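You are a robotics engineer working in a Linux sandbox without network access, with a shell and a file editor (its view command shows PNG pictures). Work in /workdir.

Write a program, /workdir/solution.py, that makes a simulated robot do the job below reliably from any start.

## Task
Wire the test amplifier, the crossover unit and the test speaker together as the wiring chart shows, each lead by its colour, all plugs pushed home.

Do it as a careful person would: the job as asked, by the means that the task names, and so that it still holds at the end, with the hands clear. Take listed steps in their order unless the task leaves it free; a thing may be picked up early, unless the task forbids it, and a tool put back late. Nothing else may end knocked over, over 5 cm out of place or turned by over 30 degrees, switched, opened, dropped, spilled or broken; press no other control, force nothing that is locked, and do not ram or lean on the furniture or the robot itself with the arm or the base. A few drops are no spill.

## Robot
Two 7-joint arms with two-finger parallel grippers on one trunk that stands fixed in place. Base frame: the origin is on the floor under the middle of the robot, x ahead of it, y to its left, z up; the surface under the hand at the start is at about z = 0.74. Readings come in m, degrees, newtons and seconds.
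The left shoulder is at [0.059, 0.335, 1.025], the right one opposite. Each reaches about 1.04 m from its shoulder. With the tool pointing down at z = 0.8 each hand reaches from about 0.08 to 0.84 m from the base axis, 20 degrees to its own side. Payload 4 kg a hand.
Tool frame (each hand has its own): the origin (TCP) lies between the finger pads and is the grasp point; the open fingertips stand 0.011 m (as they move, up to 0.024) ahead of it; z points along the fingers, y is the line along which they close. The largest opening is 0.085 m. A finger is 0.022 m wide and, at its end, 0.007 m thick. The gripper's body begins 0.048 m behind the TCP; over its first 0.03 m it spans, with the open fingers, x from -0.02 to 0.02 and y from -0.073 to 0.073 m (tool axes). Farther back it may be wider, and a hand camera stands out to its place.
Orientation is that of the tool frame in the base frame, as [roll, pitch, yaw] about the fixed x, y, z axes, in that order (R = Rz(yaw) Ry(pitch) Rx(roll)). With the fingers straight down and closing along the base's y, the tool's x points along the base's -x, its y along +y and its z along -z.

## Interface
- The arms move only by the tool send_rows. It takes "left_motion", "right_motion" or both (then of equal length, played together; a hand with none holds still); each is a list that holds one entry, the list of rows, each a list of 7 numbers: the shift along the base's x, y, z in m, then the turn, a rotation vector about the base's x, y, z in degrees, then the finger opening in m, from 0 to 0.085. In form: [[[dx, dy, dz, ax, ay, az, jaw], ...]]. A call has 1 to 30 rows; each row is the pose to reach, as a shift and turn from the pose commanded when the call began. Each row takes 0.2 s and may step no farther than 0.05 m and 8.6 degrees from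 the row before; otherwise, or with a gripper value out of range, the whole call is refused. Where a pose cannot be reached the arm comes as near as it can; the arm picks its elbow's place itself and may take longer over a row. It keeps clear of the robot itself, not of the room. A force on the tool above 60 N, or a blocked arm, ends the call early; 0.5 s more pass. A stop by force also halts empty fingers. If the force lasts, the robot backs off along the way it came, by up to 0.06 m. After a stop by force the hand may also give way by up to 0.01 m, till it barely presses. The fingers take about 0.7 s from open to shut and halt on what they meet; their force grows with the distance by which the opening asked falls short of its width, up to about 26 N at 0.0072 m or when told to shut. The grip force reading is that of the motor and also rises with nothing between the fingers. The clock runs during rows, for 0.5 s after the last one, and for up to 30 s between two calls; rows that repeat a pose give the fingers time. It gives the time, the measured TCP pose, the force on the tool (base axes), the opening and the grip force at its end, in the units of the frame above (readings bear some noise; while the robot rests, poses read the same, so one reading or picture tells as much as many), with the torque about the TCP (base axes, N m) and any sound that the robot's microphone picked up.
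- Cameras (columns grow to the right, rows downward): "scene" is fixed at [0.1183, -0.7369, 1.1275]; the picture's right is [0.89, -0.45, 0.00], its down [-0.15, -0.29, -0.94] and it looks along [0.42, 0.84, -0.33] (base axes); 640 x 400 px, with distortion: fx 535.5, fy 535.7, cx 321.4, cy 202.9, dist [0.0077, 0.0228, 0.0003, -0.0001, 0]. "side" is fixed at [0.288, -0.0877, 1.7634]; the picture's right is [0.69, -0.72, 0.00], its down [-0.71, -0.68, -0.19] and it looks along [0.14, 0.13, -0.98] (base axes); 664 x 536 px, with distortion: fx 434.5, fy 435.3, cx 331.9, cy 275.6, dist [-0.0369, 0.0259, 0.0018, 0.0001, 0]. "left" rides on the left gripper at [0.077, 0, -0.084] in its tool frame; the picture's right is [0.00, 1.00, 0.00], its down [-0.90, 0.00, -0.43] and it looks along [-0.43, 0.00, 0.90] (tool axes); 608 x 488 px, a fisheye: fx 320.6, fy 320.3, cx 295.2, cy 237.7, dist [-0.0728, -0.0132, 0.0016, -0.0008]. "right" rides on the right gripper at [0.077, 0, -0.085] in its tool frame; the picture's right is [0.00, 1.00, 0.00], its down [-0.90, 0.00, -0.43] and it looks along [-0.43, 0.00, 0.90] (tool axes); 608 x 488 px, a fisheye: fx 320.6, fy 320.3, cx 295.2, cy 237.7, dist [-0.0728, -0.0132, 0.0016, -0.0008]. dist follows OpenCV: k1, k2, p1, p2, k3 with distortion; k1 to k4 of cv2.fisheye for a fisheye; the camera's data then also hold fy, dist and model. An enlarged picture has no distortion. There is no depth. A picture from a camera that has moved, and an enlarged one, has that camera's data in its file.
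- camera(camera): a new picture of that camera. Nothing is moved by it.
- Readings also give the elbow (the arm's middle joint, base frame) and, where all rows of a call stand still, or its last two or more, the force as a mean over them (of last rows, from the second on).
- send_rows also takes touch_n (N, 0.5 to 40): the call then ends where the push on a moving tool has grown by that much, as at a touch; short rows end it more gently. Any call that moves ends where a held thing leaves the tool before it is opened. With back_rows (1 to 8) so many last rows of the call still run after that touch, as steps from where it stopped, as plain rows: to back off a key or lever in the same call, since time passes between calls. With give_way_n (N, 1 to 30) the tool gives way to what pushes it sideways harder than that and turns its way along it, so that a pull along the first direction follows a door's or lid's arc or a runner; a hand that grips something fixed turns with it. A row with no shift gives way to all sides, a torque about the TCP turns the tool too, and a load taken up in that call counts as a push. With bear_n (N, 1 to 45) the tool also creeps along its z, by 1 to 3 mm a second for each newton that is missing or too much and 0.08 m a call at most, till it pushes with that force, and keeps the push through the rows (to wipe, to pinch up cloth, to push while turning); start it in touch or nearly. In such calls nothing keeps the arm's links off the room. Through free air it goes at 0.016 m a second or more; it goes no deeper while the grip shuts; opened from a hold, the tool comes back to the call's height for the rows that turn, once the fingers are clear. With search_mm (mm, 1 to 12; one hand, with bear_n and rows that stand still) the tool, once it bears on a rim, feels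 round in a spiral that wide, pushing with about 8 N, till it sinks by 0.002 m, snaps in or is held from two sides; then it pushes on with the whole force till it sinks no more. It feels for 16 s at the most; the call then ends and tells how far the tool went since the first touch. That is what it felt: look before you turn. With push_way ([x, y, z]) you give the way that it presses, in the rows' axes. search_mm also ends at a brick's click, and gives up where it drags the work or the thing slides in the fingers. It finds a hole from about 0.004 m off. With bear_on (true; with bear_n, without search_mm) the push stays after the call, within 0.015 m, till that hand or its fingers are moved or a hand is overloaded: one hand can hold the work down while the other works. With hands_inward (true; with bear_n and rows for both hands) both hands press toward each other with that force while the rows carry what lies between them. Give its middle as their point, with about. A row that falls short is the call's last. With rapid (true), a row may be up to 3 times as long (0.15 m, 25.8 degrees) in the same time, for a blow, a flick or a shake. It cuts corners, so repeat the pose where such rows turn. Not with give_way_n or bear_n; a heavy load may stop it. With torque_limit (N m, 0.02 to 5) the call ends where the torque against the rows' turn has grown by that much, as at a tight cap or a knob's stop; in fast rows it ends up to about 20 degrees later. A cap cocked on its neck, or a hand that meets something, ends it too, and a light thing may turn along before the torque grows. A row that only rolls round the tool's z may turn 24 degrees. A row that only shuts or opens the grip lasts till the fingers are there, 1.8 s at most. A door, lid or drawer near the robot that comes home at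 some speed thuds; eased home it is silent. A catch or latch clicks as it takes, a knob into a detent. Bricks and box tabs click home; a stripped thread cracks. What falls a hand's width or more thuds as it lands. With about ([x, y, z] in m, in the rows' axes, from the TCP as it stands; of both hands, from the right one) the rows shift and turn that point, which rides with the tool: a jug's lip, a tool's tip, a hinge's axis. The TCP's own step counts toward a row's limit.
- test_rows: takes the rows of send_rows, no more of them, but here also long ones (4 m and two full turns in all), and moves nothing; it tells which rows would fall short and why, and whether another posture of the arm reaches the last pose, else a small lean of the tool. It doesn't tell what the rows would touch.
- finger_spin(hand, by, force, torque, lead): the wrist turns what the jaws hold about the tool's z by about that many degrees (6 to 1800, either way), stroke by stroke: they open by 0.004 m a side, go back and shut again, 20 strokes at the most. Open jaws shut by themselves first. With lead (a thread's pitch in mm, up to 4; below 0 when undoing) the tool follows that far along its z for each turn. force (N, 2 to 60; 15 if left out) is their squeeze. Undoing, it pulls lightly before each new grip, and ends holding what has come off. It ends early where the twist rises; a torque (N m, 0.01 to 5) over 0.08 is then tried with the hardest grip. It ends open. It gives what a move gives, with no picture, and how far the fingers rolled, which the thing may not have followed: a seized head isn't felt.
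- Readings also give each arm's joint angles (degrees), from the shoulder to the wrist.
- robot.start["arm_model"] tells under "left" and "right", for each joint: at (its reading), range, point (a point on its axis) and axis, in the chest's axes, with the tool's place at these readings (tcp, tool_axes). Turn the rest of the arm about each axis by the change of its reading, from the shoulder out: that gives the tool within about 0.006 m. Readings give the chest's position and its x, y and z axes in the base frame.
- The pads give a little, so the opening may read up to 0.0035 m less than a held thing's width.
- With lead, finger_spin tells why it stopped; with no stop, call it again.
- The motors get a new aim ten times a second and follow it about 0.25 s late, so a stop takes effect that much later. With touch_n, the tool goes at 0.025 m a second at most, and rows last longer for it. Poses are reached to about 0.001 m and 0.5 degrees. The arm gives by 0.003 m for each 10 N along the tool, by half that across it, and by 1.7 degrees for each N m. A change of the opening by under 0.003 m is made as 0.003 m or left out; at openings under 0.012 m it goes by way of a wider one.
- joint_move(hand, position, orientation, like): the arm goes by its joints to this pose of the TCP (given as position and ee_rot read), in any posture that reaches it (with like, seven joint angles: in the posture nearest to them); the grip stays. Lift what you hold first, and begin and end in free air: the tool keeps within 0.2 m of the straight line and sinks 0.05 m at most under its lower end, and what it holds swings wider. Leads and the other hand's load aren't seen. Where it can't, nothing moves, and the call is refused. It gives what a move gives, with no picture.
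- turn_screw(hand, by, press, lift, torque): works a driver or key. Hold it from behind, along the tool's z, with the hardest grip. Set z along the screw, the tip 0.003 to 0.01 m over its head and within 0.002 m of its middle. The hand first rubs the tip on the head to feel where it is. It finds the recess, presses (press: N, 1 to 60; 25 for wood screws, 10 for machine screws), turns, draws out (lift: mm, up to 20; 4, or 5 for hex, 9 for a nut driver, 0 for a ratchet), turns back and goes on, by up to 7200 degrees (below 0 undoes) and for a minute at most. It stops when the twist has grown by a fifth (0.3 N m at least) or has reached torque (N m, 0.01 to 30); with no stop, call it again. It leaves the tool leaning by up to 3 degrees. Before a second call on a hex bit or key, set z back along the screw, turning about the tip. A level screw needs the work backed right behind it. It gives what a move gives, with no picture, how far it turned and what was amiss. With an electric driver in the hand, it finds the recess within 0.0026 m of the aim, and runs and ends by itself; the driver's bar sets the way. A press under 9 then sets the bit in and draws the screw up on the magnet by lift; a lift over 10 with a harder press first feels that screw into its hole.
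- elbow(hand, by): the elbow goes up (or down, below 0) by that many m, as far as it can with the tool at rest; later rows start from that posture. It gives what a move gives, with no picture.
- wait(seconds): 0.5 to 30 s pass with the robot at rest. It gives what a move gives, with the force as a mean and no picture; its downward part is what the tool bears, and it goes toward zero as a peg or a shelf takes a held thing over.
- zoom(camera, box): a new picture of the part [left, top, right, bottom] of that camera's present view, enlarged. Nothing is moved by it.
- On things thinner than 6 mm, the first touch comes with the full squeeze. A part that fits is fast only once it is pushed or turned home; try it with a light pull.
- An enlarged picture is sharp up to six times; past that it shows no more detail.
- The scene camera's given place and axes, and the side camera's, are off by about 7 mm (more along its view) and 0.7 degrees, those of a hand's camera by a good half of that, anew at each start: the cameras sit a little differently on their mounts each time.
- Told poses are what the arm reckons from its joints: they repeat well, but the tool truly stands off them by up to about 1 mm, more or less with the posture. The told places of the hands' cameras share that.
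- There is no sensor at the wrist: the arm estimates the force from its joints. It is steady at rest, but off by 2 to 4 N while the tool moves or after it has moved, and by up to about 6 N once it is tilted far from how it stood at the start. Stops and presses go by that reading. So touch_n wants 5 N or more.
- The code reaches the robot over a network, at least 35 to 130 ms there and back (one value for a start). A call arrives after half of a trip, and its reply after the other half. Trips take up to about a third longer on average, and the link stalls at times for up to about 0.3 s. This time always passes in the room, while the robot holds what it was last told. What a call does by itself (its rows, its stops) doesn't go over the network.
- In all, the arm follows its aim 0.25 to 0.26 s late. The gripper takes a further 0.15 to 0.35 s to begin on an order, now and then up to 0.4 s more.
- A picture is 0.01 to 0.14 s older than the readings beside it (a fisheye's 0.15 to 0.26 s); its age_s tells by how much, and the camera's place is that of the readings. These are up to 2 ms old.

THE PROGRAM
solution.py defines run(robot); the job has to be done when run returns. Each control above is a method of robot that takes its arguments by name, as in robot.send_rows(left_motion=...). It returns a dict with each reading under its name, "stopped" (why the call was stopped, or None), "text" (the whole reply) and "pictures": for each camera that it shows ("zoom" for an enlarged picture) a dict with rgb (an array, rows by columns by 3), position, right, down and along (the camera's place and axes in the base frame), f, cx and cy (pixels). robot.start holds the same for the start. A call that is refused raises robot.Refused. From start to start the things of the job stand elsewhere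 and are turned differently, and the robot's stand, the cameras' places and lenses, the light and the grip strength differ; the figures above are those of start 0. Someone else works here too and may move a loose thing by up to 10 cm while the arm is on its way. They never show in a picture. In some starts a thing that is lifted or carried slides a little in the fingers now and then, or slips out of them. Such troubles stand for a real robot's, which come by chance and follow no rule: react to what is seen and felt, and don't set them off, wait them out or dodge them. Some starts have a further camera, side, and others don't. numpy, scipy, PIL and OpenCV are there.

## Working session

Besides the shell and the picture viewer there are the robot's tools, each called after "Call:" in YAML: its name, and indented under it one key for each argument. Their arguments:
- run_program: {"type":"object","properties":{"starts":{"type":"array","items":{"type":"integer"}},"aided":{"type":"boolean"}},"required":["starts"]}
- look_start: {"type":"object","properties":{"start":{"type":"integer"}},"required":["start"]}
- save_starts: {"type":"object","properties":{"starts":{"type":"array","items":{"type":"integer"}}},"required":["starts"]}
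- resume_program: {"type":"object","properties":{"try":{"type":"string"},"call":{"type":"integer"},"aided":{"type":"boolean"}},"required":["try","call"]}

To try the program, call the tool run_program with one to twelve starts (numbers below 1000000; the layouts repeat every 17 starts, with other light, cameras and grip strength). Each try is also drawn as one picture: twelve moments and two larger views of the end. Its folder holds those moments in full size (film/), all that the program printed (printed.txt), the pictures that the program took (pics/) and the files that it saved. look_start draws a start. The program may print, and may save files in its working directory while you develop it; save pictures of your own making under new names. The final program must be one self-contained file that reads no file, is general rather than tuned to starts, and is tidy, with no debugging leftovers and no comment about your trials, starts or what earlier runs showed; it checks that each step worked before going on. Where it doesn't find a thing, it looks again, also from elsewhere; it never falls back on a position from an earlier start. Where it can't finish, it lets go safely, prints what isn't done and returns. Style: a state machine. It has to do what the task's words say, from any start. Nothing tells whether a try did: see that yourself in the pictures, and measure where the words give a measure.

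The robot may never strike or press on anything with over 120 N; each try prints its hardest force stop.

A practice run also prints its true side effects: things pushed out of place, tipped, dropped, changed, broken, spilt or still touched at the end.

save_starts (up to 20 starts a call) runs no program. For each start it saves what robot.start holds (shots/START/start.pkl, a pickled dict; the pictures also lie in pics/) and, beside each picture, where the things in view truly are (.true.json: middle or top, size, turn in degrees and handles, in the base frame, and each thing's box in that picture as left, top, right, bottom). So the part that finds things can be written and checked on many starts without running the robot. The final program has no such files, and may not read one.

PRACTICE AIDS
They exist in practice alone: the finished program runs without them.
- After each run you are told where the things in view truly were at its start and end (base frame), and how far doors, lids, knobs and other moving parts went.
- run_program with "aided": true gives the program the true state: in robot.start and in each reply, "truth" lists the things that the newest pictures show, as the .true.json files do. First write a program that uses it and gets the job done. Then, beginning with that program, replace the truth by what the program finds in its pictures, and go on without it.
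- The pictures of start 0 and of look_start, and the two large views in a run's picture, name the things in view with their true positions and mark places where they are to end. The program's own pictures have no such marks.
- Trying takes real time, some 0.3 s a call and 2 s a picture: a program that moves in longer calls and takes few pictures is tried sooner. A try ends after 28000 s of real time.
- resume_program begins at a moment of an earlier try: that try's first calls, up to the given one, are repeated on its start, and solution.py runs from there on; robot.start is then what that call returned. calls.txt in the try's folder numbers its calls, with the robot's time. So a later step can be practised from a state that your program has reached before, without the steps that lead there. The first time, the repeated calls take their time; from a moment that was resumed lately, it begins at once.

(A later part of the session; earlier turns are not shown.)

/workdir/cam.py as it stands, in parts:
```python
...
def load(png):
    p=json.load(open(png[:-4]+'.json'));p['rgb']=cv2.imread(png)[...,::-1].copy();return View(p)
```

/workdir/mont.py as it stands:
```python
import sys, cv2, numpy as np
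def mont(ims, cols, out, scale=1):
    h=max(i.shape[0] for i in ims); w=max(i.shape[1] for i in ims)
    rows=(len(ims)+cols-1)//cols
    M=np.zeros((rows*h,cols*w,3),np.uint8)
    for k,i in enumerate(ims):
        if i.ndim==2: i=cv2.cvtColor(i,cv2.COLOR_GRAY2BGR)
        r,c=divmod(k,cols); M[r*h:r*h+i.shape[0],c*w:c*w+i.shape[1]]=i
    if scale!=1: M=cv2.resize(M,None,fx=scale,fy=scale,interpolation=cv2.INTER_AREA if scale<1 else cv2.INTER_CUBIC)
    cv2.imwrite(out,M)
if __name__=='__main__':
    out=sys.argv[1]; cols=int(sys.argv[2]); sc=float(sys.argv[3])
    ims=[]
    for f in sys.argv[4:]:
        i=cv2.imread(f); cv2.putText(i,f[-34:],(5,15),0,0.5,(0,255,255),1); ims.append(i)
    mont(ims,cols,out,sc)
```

Call:
run_program:
  starts: [0,11,12,13,5]
  aided: true

```text
start 0: the program ran to its end; ended at 16 s after 21 calls; force stops 0; side effects: none; picture: runs/006_start0/film.png
truly, at the start (base frame, m): black lead middle [0.408, 0.124, 0.743]; black plug middle [0.528, 0.165, 0.747], turned -83.0 degrees; black plug middle [0.535, 0.117, 0.747], turned -83.0 degrees; red lead middle [0.433, 0.249, 0.743]; red plug middle [0.543, 0.313, 0.747], turned -71.0 degrees; red plug middle [0.559, 0.268, 0.747], turned -71.0 degrees; blue lead middle [0.357, -0.217, 0.743]; blue plug middle [0.482, -0.235, 0.747], turned -109.0 degrees; blue plug middle [0.467, -0.28, 0.747], turned -109.0 degrees; green lead middle [0.438, 0.03, 0.743]; green plug middle [0.561, 0.06, 0.747], turned -88.0 degrees; green plug middle [0.563, 0.012, 0.747], turned -88.0 degrees; yellow lead middle [0.329, -0.056, 0.743]; yellow plug middle [0.455, -0.045, 0.747], turned -96.0 degrees; yellow plug middle [0.45, -0.093, 0.747], turned -96.0 degrees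; test speaker middle [0.685, -0.25, 0.786], turned -90.0 degrees
truly, at the end (base frame, m): black lead middle [0.408, 0.124, 0.743]; black plug middle [0.528, 0.165, 0.747], turned -83.0 degrees; black plug middle [0.535, 0.117, 0.747], turned -83.0 degrees; red lead middle [0.433, 0.249, 0.743]; red plug middle [0.543, 0.313, 0.747], turned -71.0 degrees; red plug middle [0.559, 0.268, 0.747], turned -71.0 degrees; blue lead middle [0.357, -0.217, 0.743]; blue plug middle [0.482, -0.235, 0.747], turned -109.0 degrees; blue plug middle [0.467, -0.28, 0.747], turned -109.0 degrees; green lead middle [0.438, 0.03, 0.743]; green plug middle [0.561, 0.06, 0.747], turned -88.0 degrees; green plug middle [0.563, 0.012, 0.747], turned -88.0 degrees; yellow lead middle [0.329, -0.056, 0.743]; yellow plug middle [0.455, -0.045, 0.747], turned -96.0 degrees; yellow plug middle [0.45, -0.093, 0.747], turned -96.0 degrees; test speaker middle [0.685, -0.25, 0.786], turned -90.0 degrees

start 11: the program crashed; ended at 2 s after 3 calls; force stops 0; side effects: none; picture: runs/006_start11/film.png
truly, at the start (base frame, m): black lead middle [0.49, 0.206, 0.746]; black plug middle [0.617, 0.231, 0.747], turned -86.0 degrees; black plug middle [0.608, 0.212, 0.747], turned -79.0 degrees; red lead middle [0.447, 0.361, 0.743]; red plug middle [0.574, 0.354, 0.747], turned -104.0 degrees; red plug middle [0.562, 0.307, 0.747], turned -104.0 degrees; blue lead middle [0.438, -0.127, 0.743]; blue plug middle [0.556, -0.081, 0.747], turned -80.0 degrees; blue plug middle [0.565, -0.128, 0.747], turned -80.0 degrees; green lead middle [0.502, 0.177, 0.744]; green plug middle [0.622, 0.138, 0.747], turned -120.0 degrees; green plug middle [0.601, 0.098, 0.747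], turned -119.0 degrees; yellow lead middle [0.465, 0.008, 0.743]; yellow plug middle [0.59, 0.024, 0.747], turned -93.0 degrees; yellow plug middle [0.587, -0.023, 0.747], turned -93.0 degrees; test amplifier middle [0.762, 0.344, 0.777], turned -90.0 degrees
truly, at the end (base frame, m): black lead middle [0.49, 0.206, 0.746]; black plug middle [0.617, 0.231, 0.747], turned -86.0 degrees; black plug middle [0.608, 0.212, 0.747], turned -79.0 degrees; red lead middle [0.447, 0.361, 0.743]; red plug middle [0.574, 0.354, 0.747], turned -104.0 degrees; red plug middle [0.562, 0.307, 0.747], turned -104.0 degrees; blue lead middle [0.438, -0.127, 0.743]; blue plug middle [0.556, -0.081, 0.747], turned -80.0 degrees; blue plug middle [0.565, -0.128, 0.747], turned -80.0 degrees; green lead middle [0.502, 0.177, 0.744]; green plug middle [0.622, 0.138, 0.747], turned -120.0 degrees; green plug middle [0.601, 0.098, 0.747], turned -119.0 degrees; yellow lead middle [0.465, 0.008, 0.743]; yellow plug middle [0.59, 0.024, 0.747], turned -93.0 degrees; yellow plug middle [0.587, -0.023, 0.747], turned -93.0 degrees; black thumb nut middle [0.45, -0.38, 0.748], turned 90.0 degrees
Traceback (most recent call last):
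  File "solution.py", line 84, in run
    box=[t for l in log for t in l[1]['truth'] if t['name'] in('test speaker','test amplifier','crossover unit')][0]
        ~~~~~~~~~~~~~~~~~~~~~~~~~~~~~~~~~~~~~~~~~~~~~~~~~~~~~~~~~~~~~~~~~~~~~~~~~~~~~~~~~~~~~~~~~~~~~~~~~~~~~~~~~^^^
IndexError: list index out of range

start 12: the program crashed; ended at 2 s after 3 calls; force stops 0; side effects: none; picture: runs/006_start12/film.png
truly, at the start (base frame, m): black lead middle [0.493, 0.234, 0.745]; black plug middle [0.61, 0.247, 0.748], turned 104.0 degrees; black plug middle [0.612, 0.196, 0.747], turned 69.0 degrees; red lead middle [0.529, 0.407, 0.743]; red plug middle [0.655, 0.394, 0.747], turned -107.0 degrees; red plug middle [0.641, 0.348, 0.747], turned -107.0 degrees; blue lead middle [0.498, -0.195, 0.743]; blue plug middle [0.62, -0.184, 0.747], turned -100.0 degrees; blue plug middle [0.624, -0.232, 0.747], turned -95.0 degrees; green lead middle [0.483, 0.136, 0.743]; green plug middle [0.607, 0.117, 0.747], turned -110.0 degrees; green plug middle [0.593, 0.072, 0.747], turned -107.0 degrees; yellow lead middle [0.499, -0.091, 0.745]; yellow plug middle [0.617, -0.074, 0.748], turned 104.0 degrees; yellow plug middle [0.62, -0.119, 0.747], turned 74.0 degrees; test amplifier middle [0.785, 0.295, 0.777], turned -90.0 degrees
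truly, at the end (base frame, m): black lead middle [0.493, 0.234, 0.745]; black plug middle [0.61, 0.247, 0.748], turned 104.0 degrees; black plug middle [0.612, 0.196, 0.747], turned 69.0 degrees; red lead middle [0.529, 0.407, 0.743]; red plug middle [0.655, 0.394, 0.747], turned -107.0 degrees; red plug middle [0.641, 0.348, 0.747], turned -107.0 degrees; blue lead middle [0.498, -0.195, 0.743]; blue plug middle [0.62, -0.184, 0.747], turned -100.0 degrees; blue plug middle [0.624, -0.232, 0.747], turned -95.0 degrees; green lead middle [0.483, 0.136, 0.743]; green plug middle [0.607, 0.117, 0.747], turned -110.0 degrees; green plug middle [0.593, 0.072, 0.747], turned -107.0 degrees; yellow lead middle [0.499, -0.091, 0.745]; yellow plug middle [0.617, -0.074, 0.748], turned 104.0 degrees; yellow plug middle [0.62, -0.119, 0.747], turned 74.0 degrees; black thumb nut middle [0.45, -0.43, 0.748], turned 90.0 degrees
Traceback (most recent call last):
  File "solution.py", line 84, in run
    box=[t for l in log for t in l[1]['truth'] if t['name'] in('test speaker','test amplifier','crossover unit')][0]
        ~~~~~~~~~~~~~~~~~~~~~~~~~~~~~~~~~~~~~~~~~~~~~~~~~~~~~~~~~~~~~~~~~~~~~~~~~~~~~~~~~~~~~~~~~~~~~~~~~~~~~~~~~^^^
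IndexError: list index out of range

start 13: the program ran to its end; ended at 19 s after 21 calls; force stops 0; side effects: none; picture: runs/006_start13/film.png
truly, at the start (base frame, m): black lead middle [0.36, 0.164, 0.743]; black plug middle [0.482, 0.196, 0.747], turned -87.0 degrees; black plug middle [0.485, 0.148, 0.747], turned -87.0 degrees; red lead middle [0.303, 0.26, 0.743]; red plug middle [0.423, 0.301, 0.747], turned -82.0 degrees; red plug middle [0.43, 0.254, 0.747], turned -82.0 degrees; blue lead middle [0.294, -0.224, 0.743]; blue plug middle [0.42, -0.231, 0.747], turned -104.0 degrees; blue plug middle [0.409, -0.278, 0.747], turned -104.0 degrees; green lead middle [0.336, 0.005, 0.743]; green plug middle [0.447, 0.067, 0.747], turned -72.0 degrees; green plug middle [0.462, 0.021, 0.747], turned -72.0 degrees; yellow lead middle [0.36, -0.146, 0.743]; yellow plug middle [0.473, -0.088, 0.747], turned -74.0 degrees; yellow plug middle [0.486, -0.134, 0.747], turned -74.0 degrees; test speaker middle [0.62, -0.257, 0.786], turned -87.0 degrees
truly, at the end (base frame, m): black lead middle [0.36, 0.164, 0.743]; black plug middle [0.482, 0.196, 0.747], turned -87.0 degrees; black plug middle [0.485, 0.148, 0.747], turned -87.0 degrees; red lead middle [0.303, 0.26, 0.743]; red plug middle [0.423, 0.301, 0.747], turned -82.0 degrees; red plug middle [0.43, 0.254, 0.747], turned -82.0 degrees; blue lead middle [0.294, -0.224, 0.743]; blue plug middle [0.42, -0.231, 0.747], turned -104.0 degrees; blue plug middle [0.409, -0.278, 0.747], turned -104.0 degrees; green lead middle [0.336, 0.005, 0.743]; green plug middle [0.447, 0.067, 0.747], turned -72.0 degrees; green plug middle [0.462, 0.021, 0.747], turned -72.0 degrees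; yellow lead middle [0.36, -0.146, 0.743]; yellow plug middle [0.473, -0.088, 0.747], turned -74.0 degrees; yellow plug middle [0.486, -0.134, 0.747], turned -74.0 degrees; test speaker middle [0.62, -0.257, 0.786], turned -87.0 degrees

start 5: the program ran to its end; ended at 17 s after 21 calls; force stops 0; side effects: none; picture: runs/006_start5/film.png
truly, at the start (base frame, m): black lead middle [0.416, 0.001, 0.744]; black plug middle [0.531, 0.071, 0.747], turned -68.0 degrees; black plug middle [0.533, 0.019, 0.747], turned -65.0 degrees; red lead middle [0.37, 0.221, 0.743]; red plug middle [0.497, 0.217, 0.747], turned -103.0 degrees; red plug middle [0.487, 0.17, 0.747], turned -103.0 degrees; blue lead middle [0.425, -0.439, 0.743]; blue plug middle [0.537, -0.381, 0.747], turned -74.0 degrees; blue plug middle [0.551, -0.427, 0.747], turned -74.0 degrees; green lead middle [0.386, -0.067, 0.744]; green plug middle [0.496, -0.03, 0.747], turned -88.0 degrees; green plug middle [0.521, -0.07, 0.747], turned -85.0 degrees; yellow lead middle [0.43, -0.177, 0.743]; yellow plug middle [0.548, -0.132, 0.747], turned -81.0 degrees; yellow plug middle [0.556, -0.18, 0.747], turned -81.0 degrees; test speaker middle [0.679, -0.35, 0.786], turned -93.0 degrees
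truly, at the end (base frame, m): black lead middle [0.416, 0.001, 0.744]; black plug middle [0.531, 0.071, 0.747], turned -68.0 degrees; black plug middle [0.533, 0.019, 0.747], turned -65.0 degrees; red lead middle [0.37, 0.221, 0.743]; red plug middle [0.497, 0.217, 0.747], turned -103.0 degrees; red plug middle [0.487, 0.17, 0.747], turned -103.0 degrees; blue lead middle [0.425, -0.439, 0.743]; blue plug middle [0.537, -0.381, 0.747], turned -74.0 degrees; blue plug middle [0.551, -0.427, 0.747], turned -74.0 degrees; green lead middle [0.386, -0.067, 0.744]; green plug middle [0.496, -0.03, 0.747], turned -88.0 degrees; green plug middle [0.521, -0.07, 0.747], turned -85.0 degrees; yellow lead middle [0.43, -0.177, 0.743]; yellow plug middle [0.548, -0.132, 0.747], turned -81.0 degrees; yellow plug middle [0.556, -0.18, 0.747], turned -81.0 degrees; test speaker middle [0.679, -0.35, 0.786], turned -93.0 degrees
```

```bash
cd /workdir; cat runs/006_start13/log.txt; python3 mont.py view/a.png 4 0.75 $(ls runs/006_start5/pics/*.png | grep -v 000_)
```

```text
2.1 None [(array([-0.0001,  0.0003, -0.0001]), [-21.7, 21.2, -59.5, 123.6, 58.6, 37.4, 101.3]), (array([ 0.    , -0.0004,  0.0004]), [-13.5, 17.1, -47.5, 123.7, 51.2, 32.5, 108.3])]
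[ 0.5320188  -0.01126781  0.782     ] 0.05235987755982989
[0.46235488 0.15849921 0.87780767] [ 0.48014911 -0.18103483  0.87780767]
4.5 None [(array([-0.0002,  0.0001, -0.0004]), [3.4, 28.7, -44.5, 133.0, 98.2, 41.2, 52.0]), (array([-0.0002, -0.0005, -0.0005]), [5.8, 25.5, -32.9, 132.8, 101.5, 32.2, 53.3])]
[0.46782379 0.19721921 0.89559502] [ 0.48561801 -0.21975484  0.89559502]
7.5 None [(array([ 0.0005, -0.0005,  0.0002]), [7.4, 16.1, -1.6, 131.4, 112.0, -13.3, 90.7]), (array([-0.    , -0.0003, -0.0003]), [-8.6, 18.5, -15.4, 128.6, 125.8, -12.1, 81.6])]
[0.4662358  0.1346534  0.90947903] [ 0.48403002 -0.15718902  0.90947903]
10.6 None [(array([ 0.0001, -0.0002,  0.0001]), [86.7, 37.1, 69.2, 113.6, 155.0, -37.5, 11.6]), (array([-0.0002, -0.0005,  0.    ]), [79.8, 34.1, 63.9, 113.5, 159.5, -35.0, 11.3])]
[0.44535921 0.15557216 0.90032142] [ 0.46315344 -0.17810779  0.90032142]
14.0 None [(array([ 0.0002, -0.0006, -0.0001]), [89.7, 27.9, 70.0, 133.4, 119.2, -13.1, -12.0]), (array([-0.0003, -0.0007, -0.0003]), [79.0, 24.0, 61.3, 133.4, 117.9, -8.9, -5.9])]
[0.48900026 0.15849921 0.93910019] [ 0.50679448 -0.18103483  0.93910019]
16.7 None [(array([-0.    ,  0.    , -0.0001]), [65.9, 32.5, 63.9, 102.0, 146.9, -58.1, 8.6]), (array([-0.0001, -0.0006, -0.0001]), [60.1, 32.4, 61.0, 100.6, 147.4, -58.0, 11.1])]
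18.5 None [(array([-0.    , -0.0005,  0.0006]), [59.4, 34.2, 60.5, 103.3, 146.5, -62.7, 13.3]), (array([0.    , 0.    , 0.0003]), [52.7, 34.7, 57.9, 101.1, 147.1, -63.0, 16.3])]
```

View /workdir/view/a.png

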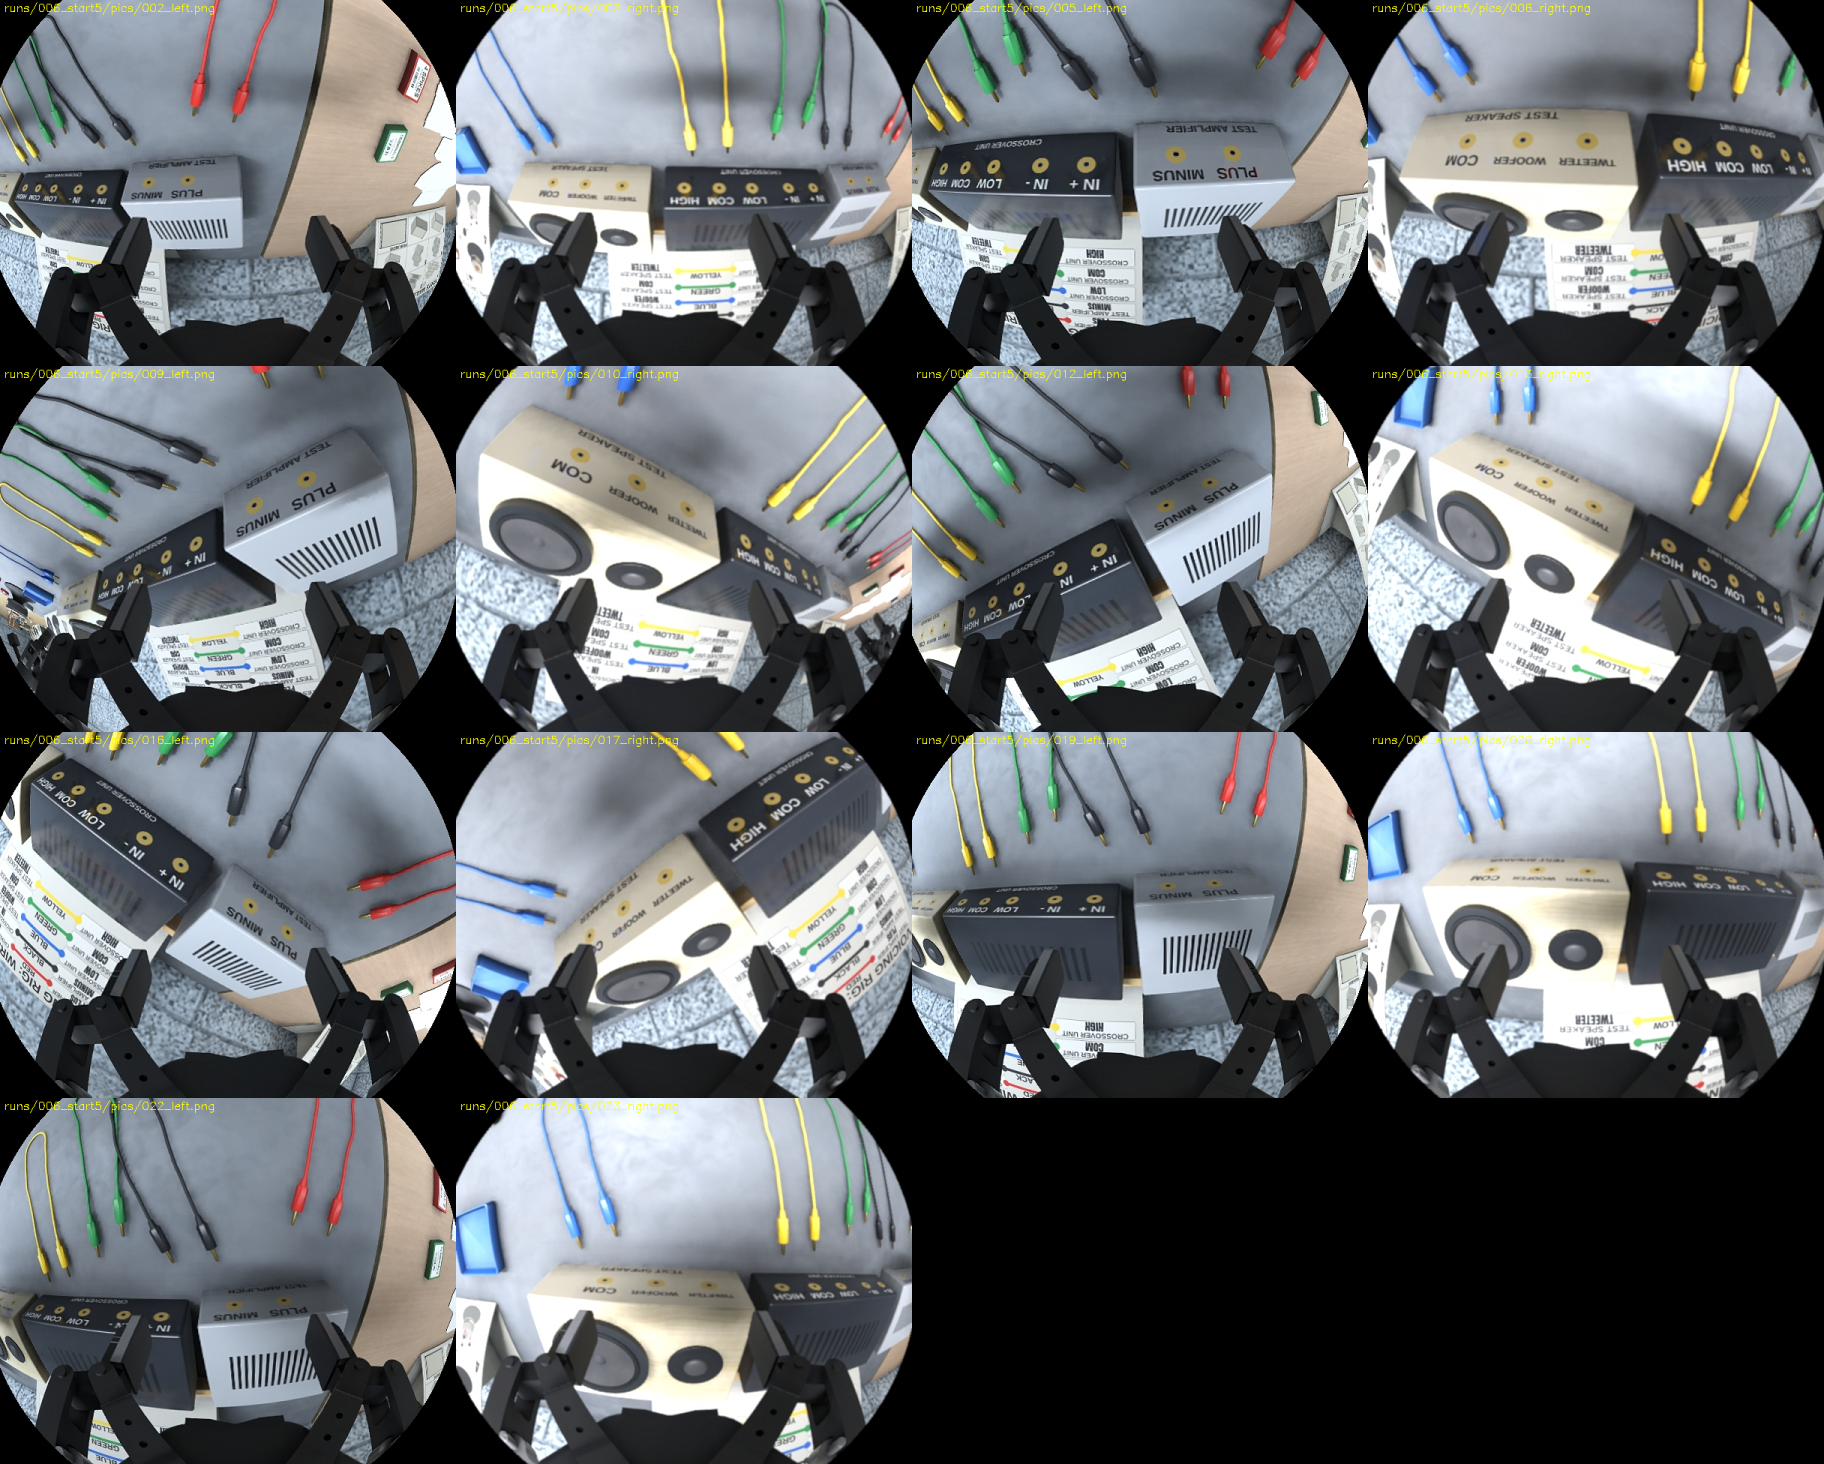

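```bash
mkdir -p /workdir/src; cd /workdir; cat > src/p1_base.py <<'E'
"""Wire the test amplifier, the crossover unit and the test speaker as the wiring chart shows.

The hand cameras find the units and the plugs. Each plug is picked from the bench, measured in the
fingers, aimed at its socket and pushed until it snaps home. Lengths are in metres, angles in degrees.
"""
from dataclasses import dataclass, field

import cv2
import numpy as np
from scipy import ndimage
from scipy.optimize import least_squares
from scipy.spatial import cKDTree
from scipy.spatial.transform import Rotation

# ---------------------------------------------------------------------------------------------------
# The equipment
# ---------------------------------------------------------------------------------------------------

CHART = {
    "red": (("amplifier", "PLUS"), ("crossover", "IN+")),
    "black": (("amplifier", "MINUS"), ("crossover", "IN-")),
    "blue": (("crossover", "LOW"), ("speaker", "WOOFER")),
    "green": (("crossover", "COM"), ("speaker", "COM")),
    "yellow": (("crossover", "HIGH"), ("speaker", "TWEETER")),
}

# Front panels: width, height, and how far each socket lies to the left of the panel's middle.
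PANELS = {
    "crossover": (0.26, 0.076, {"IN+": 0.104, "IN-": 0.056, "LOW": -0.005, "COM": -0.053, "HIGH": -0.102}),
    "speaker": (0.23, 0.094, {"TWEETER": 0.076, "WOOFER": 0.020, "COM": -0.036}),
    "amplifier": (0.16, 0.076, {"PLUS": 0.015, "MINUS": -0.040}),
}
UNIT_DEPTH = 0.15
BENCH_Z = 0.74
SOCKET_Z = BENCH_Z + 0.042
RING_RADIUS, HOLE_RADIUS = 0.009, 0.0024

# A plug, along its axis from the middle of its grip towards the pin.
PLUG_RADIUS, PIN_RADIUS, CORD_RADIUS = 0.007, 0.002, 0.0023
PLUG_TAIL, PLUG_REAR, PLUG_FRONT, PLUG_TIP = -0.026, -0.015, 0.015, 0.031

UP = np.array([0.0, 0.0, 1.0])


def unit(v):
    return v / np.linalg.norm(v, axis=-1, keepdims=True)


def heading(yaw, pitch=0.0):
    yaw, pitch = np.radians([yaw, pitch])
    return np.array([np.cos(yaw) * np.cos(pitch), np.sin(yaw) * np.cos(pitch), np.sin(pitch)])


def yaw_of(v):
    return float(np.degrees(np.arctan2(v[1], v[0])))


def pitch_of(v):
    return float(np.degrees(np.arctan2(v[2], np.hypot(v[0], v[1]))))


def wrap(angle):
    return (angle + 180.0) % 360.0 - 180.0


def turn(rotvec):
    return Rotation.from_rotvec(rotvec, degrees=True).as_matrix()


def tool_axes(tilt, yaw):
    """Fingers down, leaning forward by `tilt` towards `yaw`; the hand's camera is behind them."""
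    return turn([0, 0, yaw]) @ turn([0, -tilt, 0]) @ np.diag([-1.0, 1.0, -1.0])


# ---------------------------------------------------------------------------------------------------
# Pictures
# ---------------------------------------------------------------------------------------------------

class View:
    """A picture with its camera model; `mount` corrects the camera's told place on the hand."""

    def __init__(self, picture, mount=np.zeros(6)):
        self.picture = picture
        self.rgb = picture["rgb"]
        u, _, vt = np.linalg.svd(np.array([picture["right"], picture["down"], picture["along"]], float).T)
        self.origin = np.array(picture["position"], float) + u @ vt @ mount[:3]
        self.axes = u @ vt @ turn(mount[3:])
        self.focal = np.array([picture["f"], picture.get("fy", picture["f"])], float)
        self.centre = np.array([picture["cx"], picture["cy"]], float)
        self.fisheye = picture["dist"] if picture.get("model") == "fisheye" else None

    def _stretch(self, angle):
        k, a2 = self.fisheye, angle * angle
        return 1 + a2 * (k[0] + a2 * (k[1] + a2 * (k[2] + a2 * k[3])))

    def project(self, points):
        q = (np.asarray(points) - self.origin) @ self.axes
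        if self.fisheye is None:
            return q[..., :2] / np.maximum(q[..., 2:], 1e-4) * self.focal + self.centre
        r = np.hypot(q[..., 0], q[..., 1]) + 1e-12
        angle = np.minimum(np.arctan2(r, q[..., 2]), 1.45)
        return q[..., :2] * (angle * self._stretch(angle) / r)[..., None] * self.focal + self.centre

    def ray(self, pixels):
        xy = (np.asarray(pixels, float) - self.centre) / self.focal
        if self.fisheye is not None:
            r = np.linalg.norm(xy, axis=-1, keepdims=True) + 1e-12
            angle = r
            for _ in range(12):
                angle = r / self._stretch(angle)
            xy = xy * np.tan(angle) / r
        return unit(np.concatenate([xy, np.ones_like(xy[..., :1])], -1)) @ self.axes.T

    def on_plane(self, pixels, point, normal):
        ray = self.ray(pixels)
        return self.origin + ray * (((point - self.origin) @ normal) / (ray @ normal))[..., None]

    def shows(self, points, margin=4):
        uv = self.project(points)
        size = np.array(self.rgb.shape[1::-1])
        inside = np.all((uv > margin) & (uv < size - 1 - margin), axis=-1)
        if self.fisheye is not None:
            inside &= np.linalg.norm(uv - self.centre, axis=-1) < 0.49 * size[0] - margin
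        return inside

    def sample(self, image, points):
        return sample(image, self.project(points))


def sample(image, pixels):
    uv = pixels.astype(np.float32)
    return cv2.remap(image, uv[..., 0], uv[..., 1], cv2.INTER_LINEAR, borderMode=cv2.BORDER_REPLICATE)


def log_colours(rgb):
    return np.log(rgb.astype(np.float32) + 12.0)


def goldness(logs):
    return (logs[..., 0] + logs[..., 1]) / 2 - logs[..., 2]


def peak_offset(a, b, c):
    """Where the parabola through three neighbouring samples peaks, from the middle one."""
    bend = a - 2 * b + c
    return np.clip(0.5 * (a - c) / np.where(bend < -1e-9, bend, -np.inf), -0.5, 0.5)


def strongest(score):
    """Row and column of the largest value, to a fraction of a cell."""
    r, c = np.array(np.unravel_index(np.argmax(score[1:-1, 1:-1]), np.array(score.shape) - 2)) + 1
    return r + peak_offset(*score[r - 1:r + 2, c]), c + peak_offset(*score[r, c - 1:c + 2])

E
cat > src/p2_sock.py <<'E'

# ---------------------------------------------------------------------------------------------------
# Units and their sockets
# ---------------------------------------------------------------------------------------------------

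@dataclass
class Unit:
    name: str
    middle: np.ndarray      # of the front panel, at the sockets' height
    yaw: float              # the way in which plugs go in

    @property
    def inward(self):
        return heading(self.yaw)

    @property
    def left(self):
        return heading(self.yaw + 90)

    def socket(self, label):
        return self.middle + self.left * PANELS[self.name][2][label]

    def distance(self, points):
        """From the unit's box; below zero inside it."""
        width, height, _ = PANELS[self.name]
        d = np.asarray(points) - self.middle
        out = np.stack([np.abs(d @ self.inward - UNIT_DEPTH / 2) - UNIT_DEPTH / 2,
                        np.abs(d @ self.left) - width / 2,
                        d[..., 2] + SOCKET_Z - BENCH_Z - height], -1)
        return np.linalg.norm(np.maximum(out, 0), axis=-1) + np.minimum(out.max(-1), 0)


def ring_kernel(inner, outer, cell, half, sector=None):
    y, x = np.mgrid[-half:half + 1, -half:half + 1] * cell
    r = np.hypot(x, y)
    kernel = np.clip((outer - r) / cell + 0.5, 0, 1) * np.clip((r - inner) / cell + 0.5 + (inner == 0), 0, 1)
    if sector is not None:
        kernel *= np.cos(np.arctan2(y, x) - np.radians(sector)) > 0.7
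    return (kernel / kernel.sum()).astype(np.float32)


def ring_score(logs, cell, sectors=(0, 90, 180, 270)):
    """Above 1 where an upright picture of a panel shows a gold ring round a dark hole."""
    half = int(0.013 / cell)
    gold, light = goldness(logs), logs[..., 0]
    hole = cv2.filter2D(light, -1, ring_kernel(0, 0.0015, cell, half))
    score = np.full(gold.shape, np.inf, np.float32)
    for sector in sectors:
        ring = ring_kernel(0.0042, 0.0078, cell, half, sector)
        rim = cv2.filter2D(gold, -1, ring - ring_kernel(0.0102, 0.0128, cell, half, sector))
        score = np.minimum(score, np.minimum(rim / 0.08, (cv2.filter2D(light, -1, ring) - hole) / 0.12))
    return score


def panel_points(middle, left, half_width, half_height, cell):
    across = np.arange(-round(half_width / cell), round(half_width / cell) + 1) * cell
    down = np.arange(-round(half_height / cell), round(half_height / cell) + 1) * cell
    return middle - across[None, :, None] * left - down[:, None, None] * UP


def hole_centre(view, guess, left, reach):
    """The middle of the dark hole within `reach` of `guess`, on the panel through it, and its contrast."""
    cell, half = 0.0002, 22
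    light = view.sample(view.rgb, panel_points(guess, left, reach + half * cell, reach + half * cell, cell))
    kernel = ring_kernel(HOLE_RADIUS, 0.0042, cell, half) - ring_kernel(0, HOLE_RADIUS, cell, half)
    light = light[..., :2].mean(-1, dtype=np.float32)
    score = cv2.filter2D(light, -1, kernel)[half:-half, half:-half]
    row, col = strongest(score)
    middle = (score.shape[0] - 1) / 2
    around = light[half + int(row) - 16:half + int(row) + 17, half + int(col) - 16:half + int(col) + 17]
    point = guess - (col - middle) * cell * left - (row - middle) * cell * UP
    return point, float(score.max() / (np.percentile(around, 80) + 5))


def find_rings(view):
    """Pixels of the empty sockets in a picture, from a sweep of upright planes over the bench."""
    logs, cell, left = log_colours(view.rgb), 0.001, np.array([0.0, 1.0, 0.0])
    found = []
    for ahead in np.geomspace(0.08, 0.62, 42):
        points = panel_points(np.array([view.origin[0] + ahead, view.origin[1], SOCKET_Z]), left,
                              min(1.3 * np.hypot(ahead, view.origin[2] - SOCKET_Z), 0.5), 0.024, cell)
        score = ring_score(view.sample(logs, points), cell)
        peaks = (score > 1) & (score == ndimage.maximum_filter(score, 9)) & view.shows(points, 8)
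        peaks[:13] = peaks[-13:] = False
        found += [(score[r, c], points[r, c]) for r, c in zip(*np.nonzero(peaks))]
    pixels = []
    for _, point in sorted(found, key=lambda f: -f[0]):
        pixel = view.project(hole_centre(view, point, left, 0.002)[0])
        if all(np.linalg.norm(pixel - p) > 4 for p in pixels):
            pixels.append(pixel)
    return np.array(pixels).reshape(-1, 2)
E
cat > build.sh <<'E'
#!/bin/bash
cd /workdir; cat src/p[0-9]*.py > sol.py
E
chmod +x build.sh; ./build.sh
cat > dv.py <<'E'
import json, glob, cv2, numpy as np, pickle, time
from mont import mont
def pic(png):
    p=json.load(open(png[:-4]+'.json'));p['rgb']=cv2.imread(png)[...,::-1].copy();return p
E
python3 - <<'E'
from dv import *; from sol import *
ims=[]
for f in sorted(glob.glob('runs/006_start*/pics/00[23]_*.png'))+sorted(glob.glob('runs/006_start13/pics/0[012]*.png'))[6:12]:
    v=View(pic(f));t=time.time();px=find_rings(v);im=v.rgb[...,::-1].copy()
    P=v.on_plane(px,UP*SOCKET_Z,UP);P=P[np.argsort(-P[:,1])]
    print(f[-28:],round(time.time()-t,2),' '.join('(%.3f %.3f)'%tuple(p[:2]) for p in P))
    for p in px: cv2.circle(im,tuple(np.round(p).astype(int)),9,(0,0,255),1)
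    ims.append(im[60:380])
mont(ims,3,'view/a.png')
E
```

```text
006_start0/pics/002_left.png 1.26 (0.615 0.258) (0.614 0.203) (0.613 0.117) (0.612 0.068) (0.612 0.008) (0.611 -0.040) (0.610 -0.088) (0.609 -0.176)
06_start0/pics/003_right.png 1.26 (0.616 0.207) (0.617 0.121) (0.617 0.072) (0.618 0.011) (0.618 -0.038) (0.618 -0.087) (0.619 -0.177) (0.619 -0.234) (0.619 -0.290)
06_start11/pics/002_left.png 1.24 (0.685 0.360) (0.686 0.305) (0.711 0.220) (0.711 0.171) (0.712 0.111) (0.713 0.062) (0.714 0.013) (0.715 -0.077) (0.716 -0.133) (0.716 -0.190)
6_start11/pics/003_right.png 1.22 (0.709 0.167) (0.709 0.107) (0.709 0.059) (0.709 0.011) (0.709 -0.077) (0.709 -0.132) (0.709 -0.187)
06_start12/pics/002_left.png 1.24 (0.708 0.303) (0.708 0.250) (0.683 0.168) (0.684 0.120) (0.685 0.061) (0.685 0.013) (0.686 -0.034) (0.489 -0.047) (0.535 -0.050) (0.706 -0.126) (0.707 -0.181) (0.707 -0.235)
6_start12/pics/003_right.png 1.25 (0.702 0.294) (0.701 0.240) (0.676 0.158) (0.677 0.111) (0.677 0.052) (0.678 0.005) (0.678 -0.041) (0.523 -0.114) (0.498 -0.114) (0.697 -0.130) (0.698 -0.183) (0.698 -0.236) (0.560 -0.447)
06_start13/pics/002_left.png 1.23 (0.547 0.258) (0.552 0.205) (0.541 0.118) (0.542 0.071) (0.543 0.012) (0.543 -0.036) (0.544 -0.083)
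6_start13/pics/003_right.png 1.24 (0.541 0.098) (0.542 0.052) (0.542 -0.006) (0.543 -0.052) (0.543 -0.099) (0.537 -0.190) (0.540 -0.243) (0.543 -0.297)
006_start5/pics/002_left.png 1.23 (0.433 0.397) (0.590 0.156) (0.595 0.103) (0.612 0.021) (0.613 -0.027) (0.613 -0.088) (0.614 -0.136) (0.615 -0.185)
06_start5/pics/003_right.png 1.23 (0.589 0.140) (0.593 0.087) (0.608 0.007) (0.608 -0.039) (0.607 -0.098) (0.607 -0.145) (0.606 -0.191) (0.603 -0.274) (0.601 -0.328) (0.598 -0.381)
06_start13/pics/005_left.png 1.09 (0.544 0.256) (0.549 0.204) (0.539 0.118) (0.540 0.071) (0.540 0.013) (0.541 -0.034) (0.542 -0.081)
6_start13/pics/006_right.png 1.09 (0.539 0.093) (0.539 0.048) (0.540 -0.009) (0.541 -0.054) (0.541 -0.099) (0.535 -0.189) (0.538 -0.242) (0.541 -0.295)
06_start13/pics/009_left.png 1.14 (0.548 0.261) (0.553 0.208) (0.543 0.121) (0.544 0.074) (0.544 0.015) (0.545 -0.032)
6_start13/pics/010_right.png 1.12 (0.545 -0.009) (0.545 -0.055) (0.546 -0.101) (0.539 -0.191) (0.542 -0.244) (0.545 -0.297)
06_start13/pics/012_left.png 1.21 (0.548 0.261) (0.553 0.207) (0.543 0.119) (0.543 0.072) (0.544 0.012) (0.545 -0.035) (0.545 -0.083) (0.539 -0.176)
6_start13/pics/013_right.png 1.18 (0.545 0.100) (0.545 0.054) (0.546 -0.005) (0.546 -0.052) (0.547 -0.098) (0.540 -0.191) (0.544 -0.245) (0.547 -0.299)
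```

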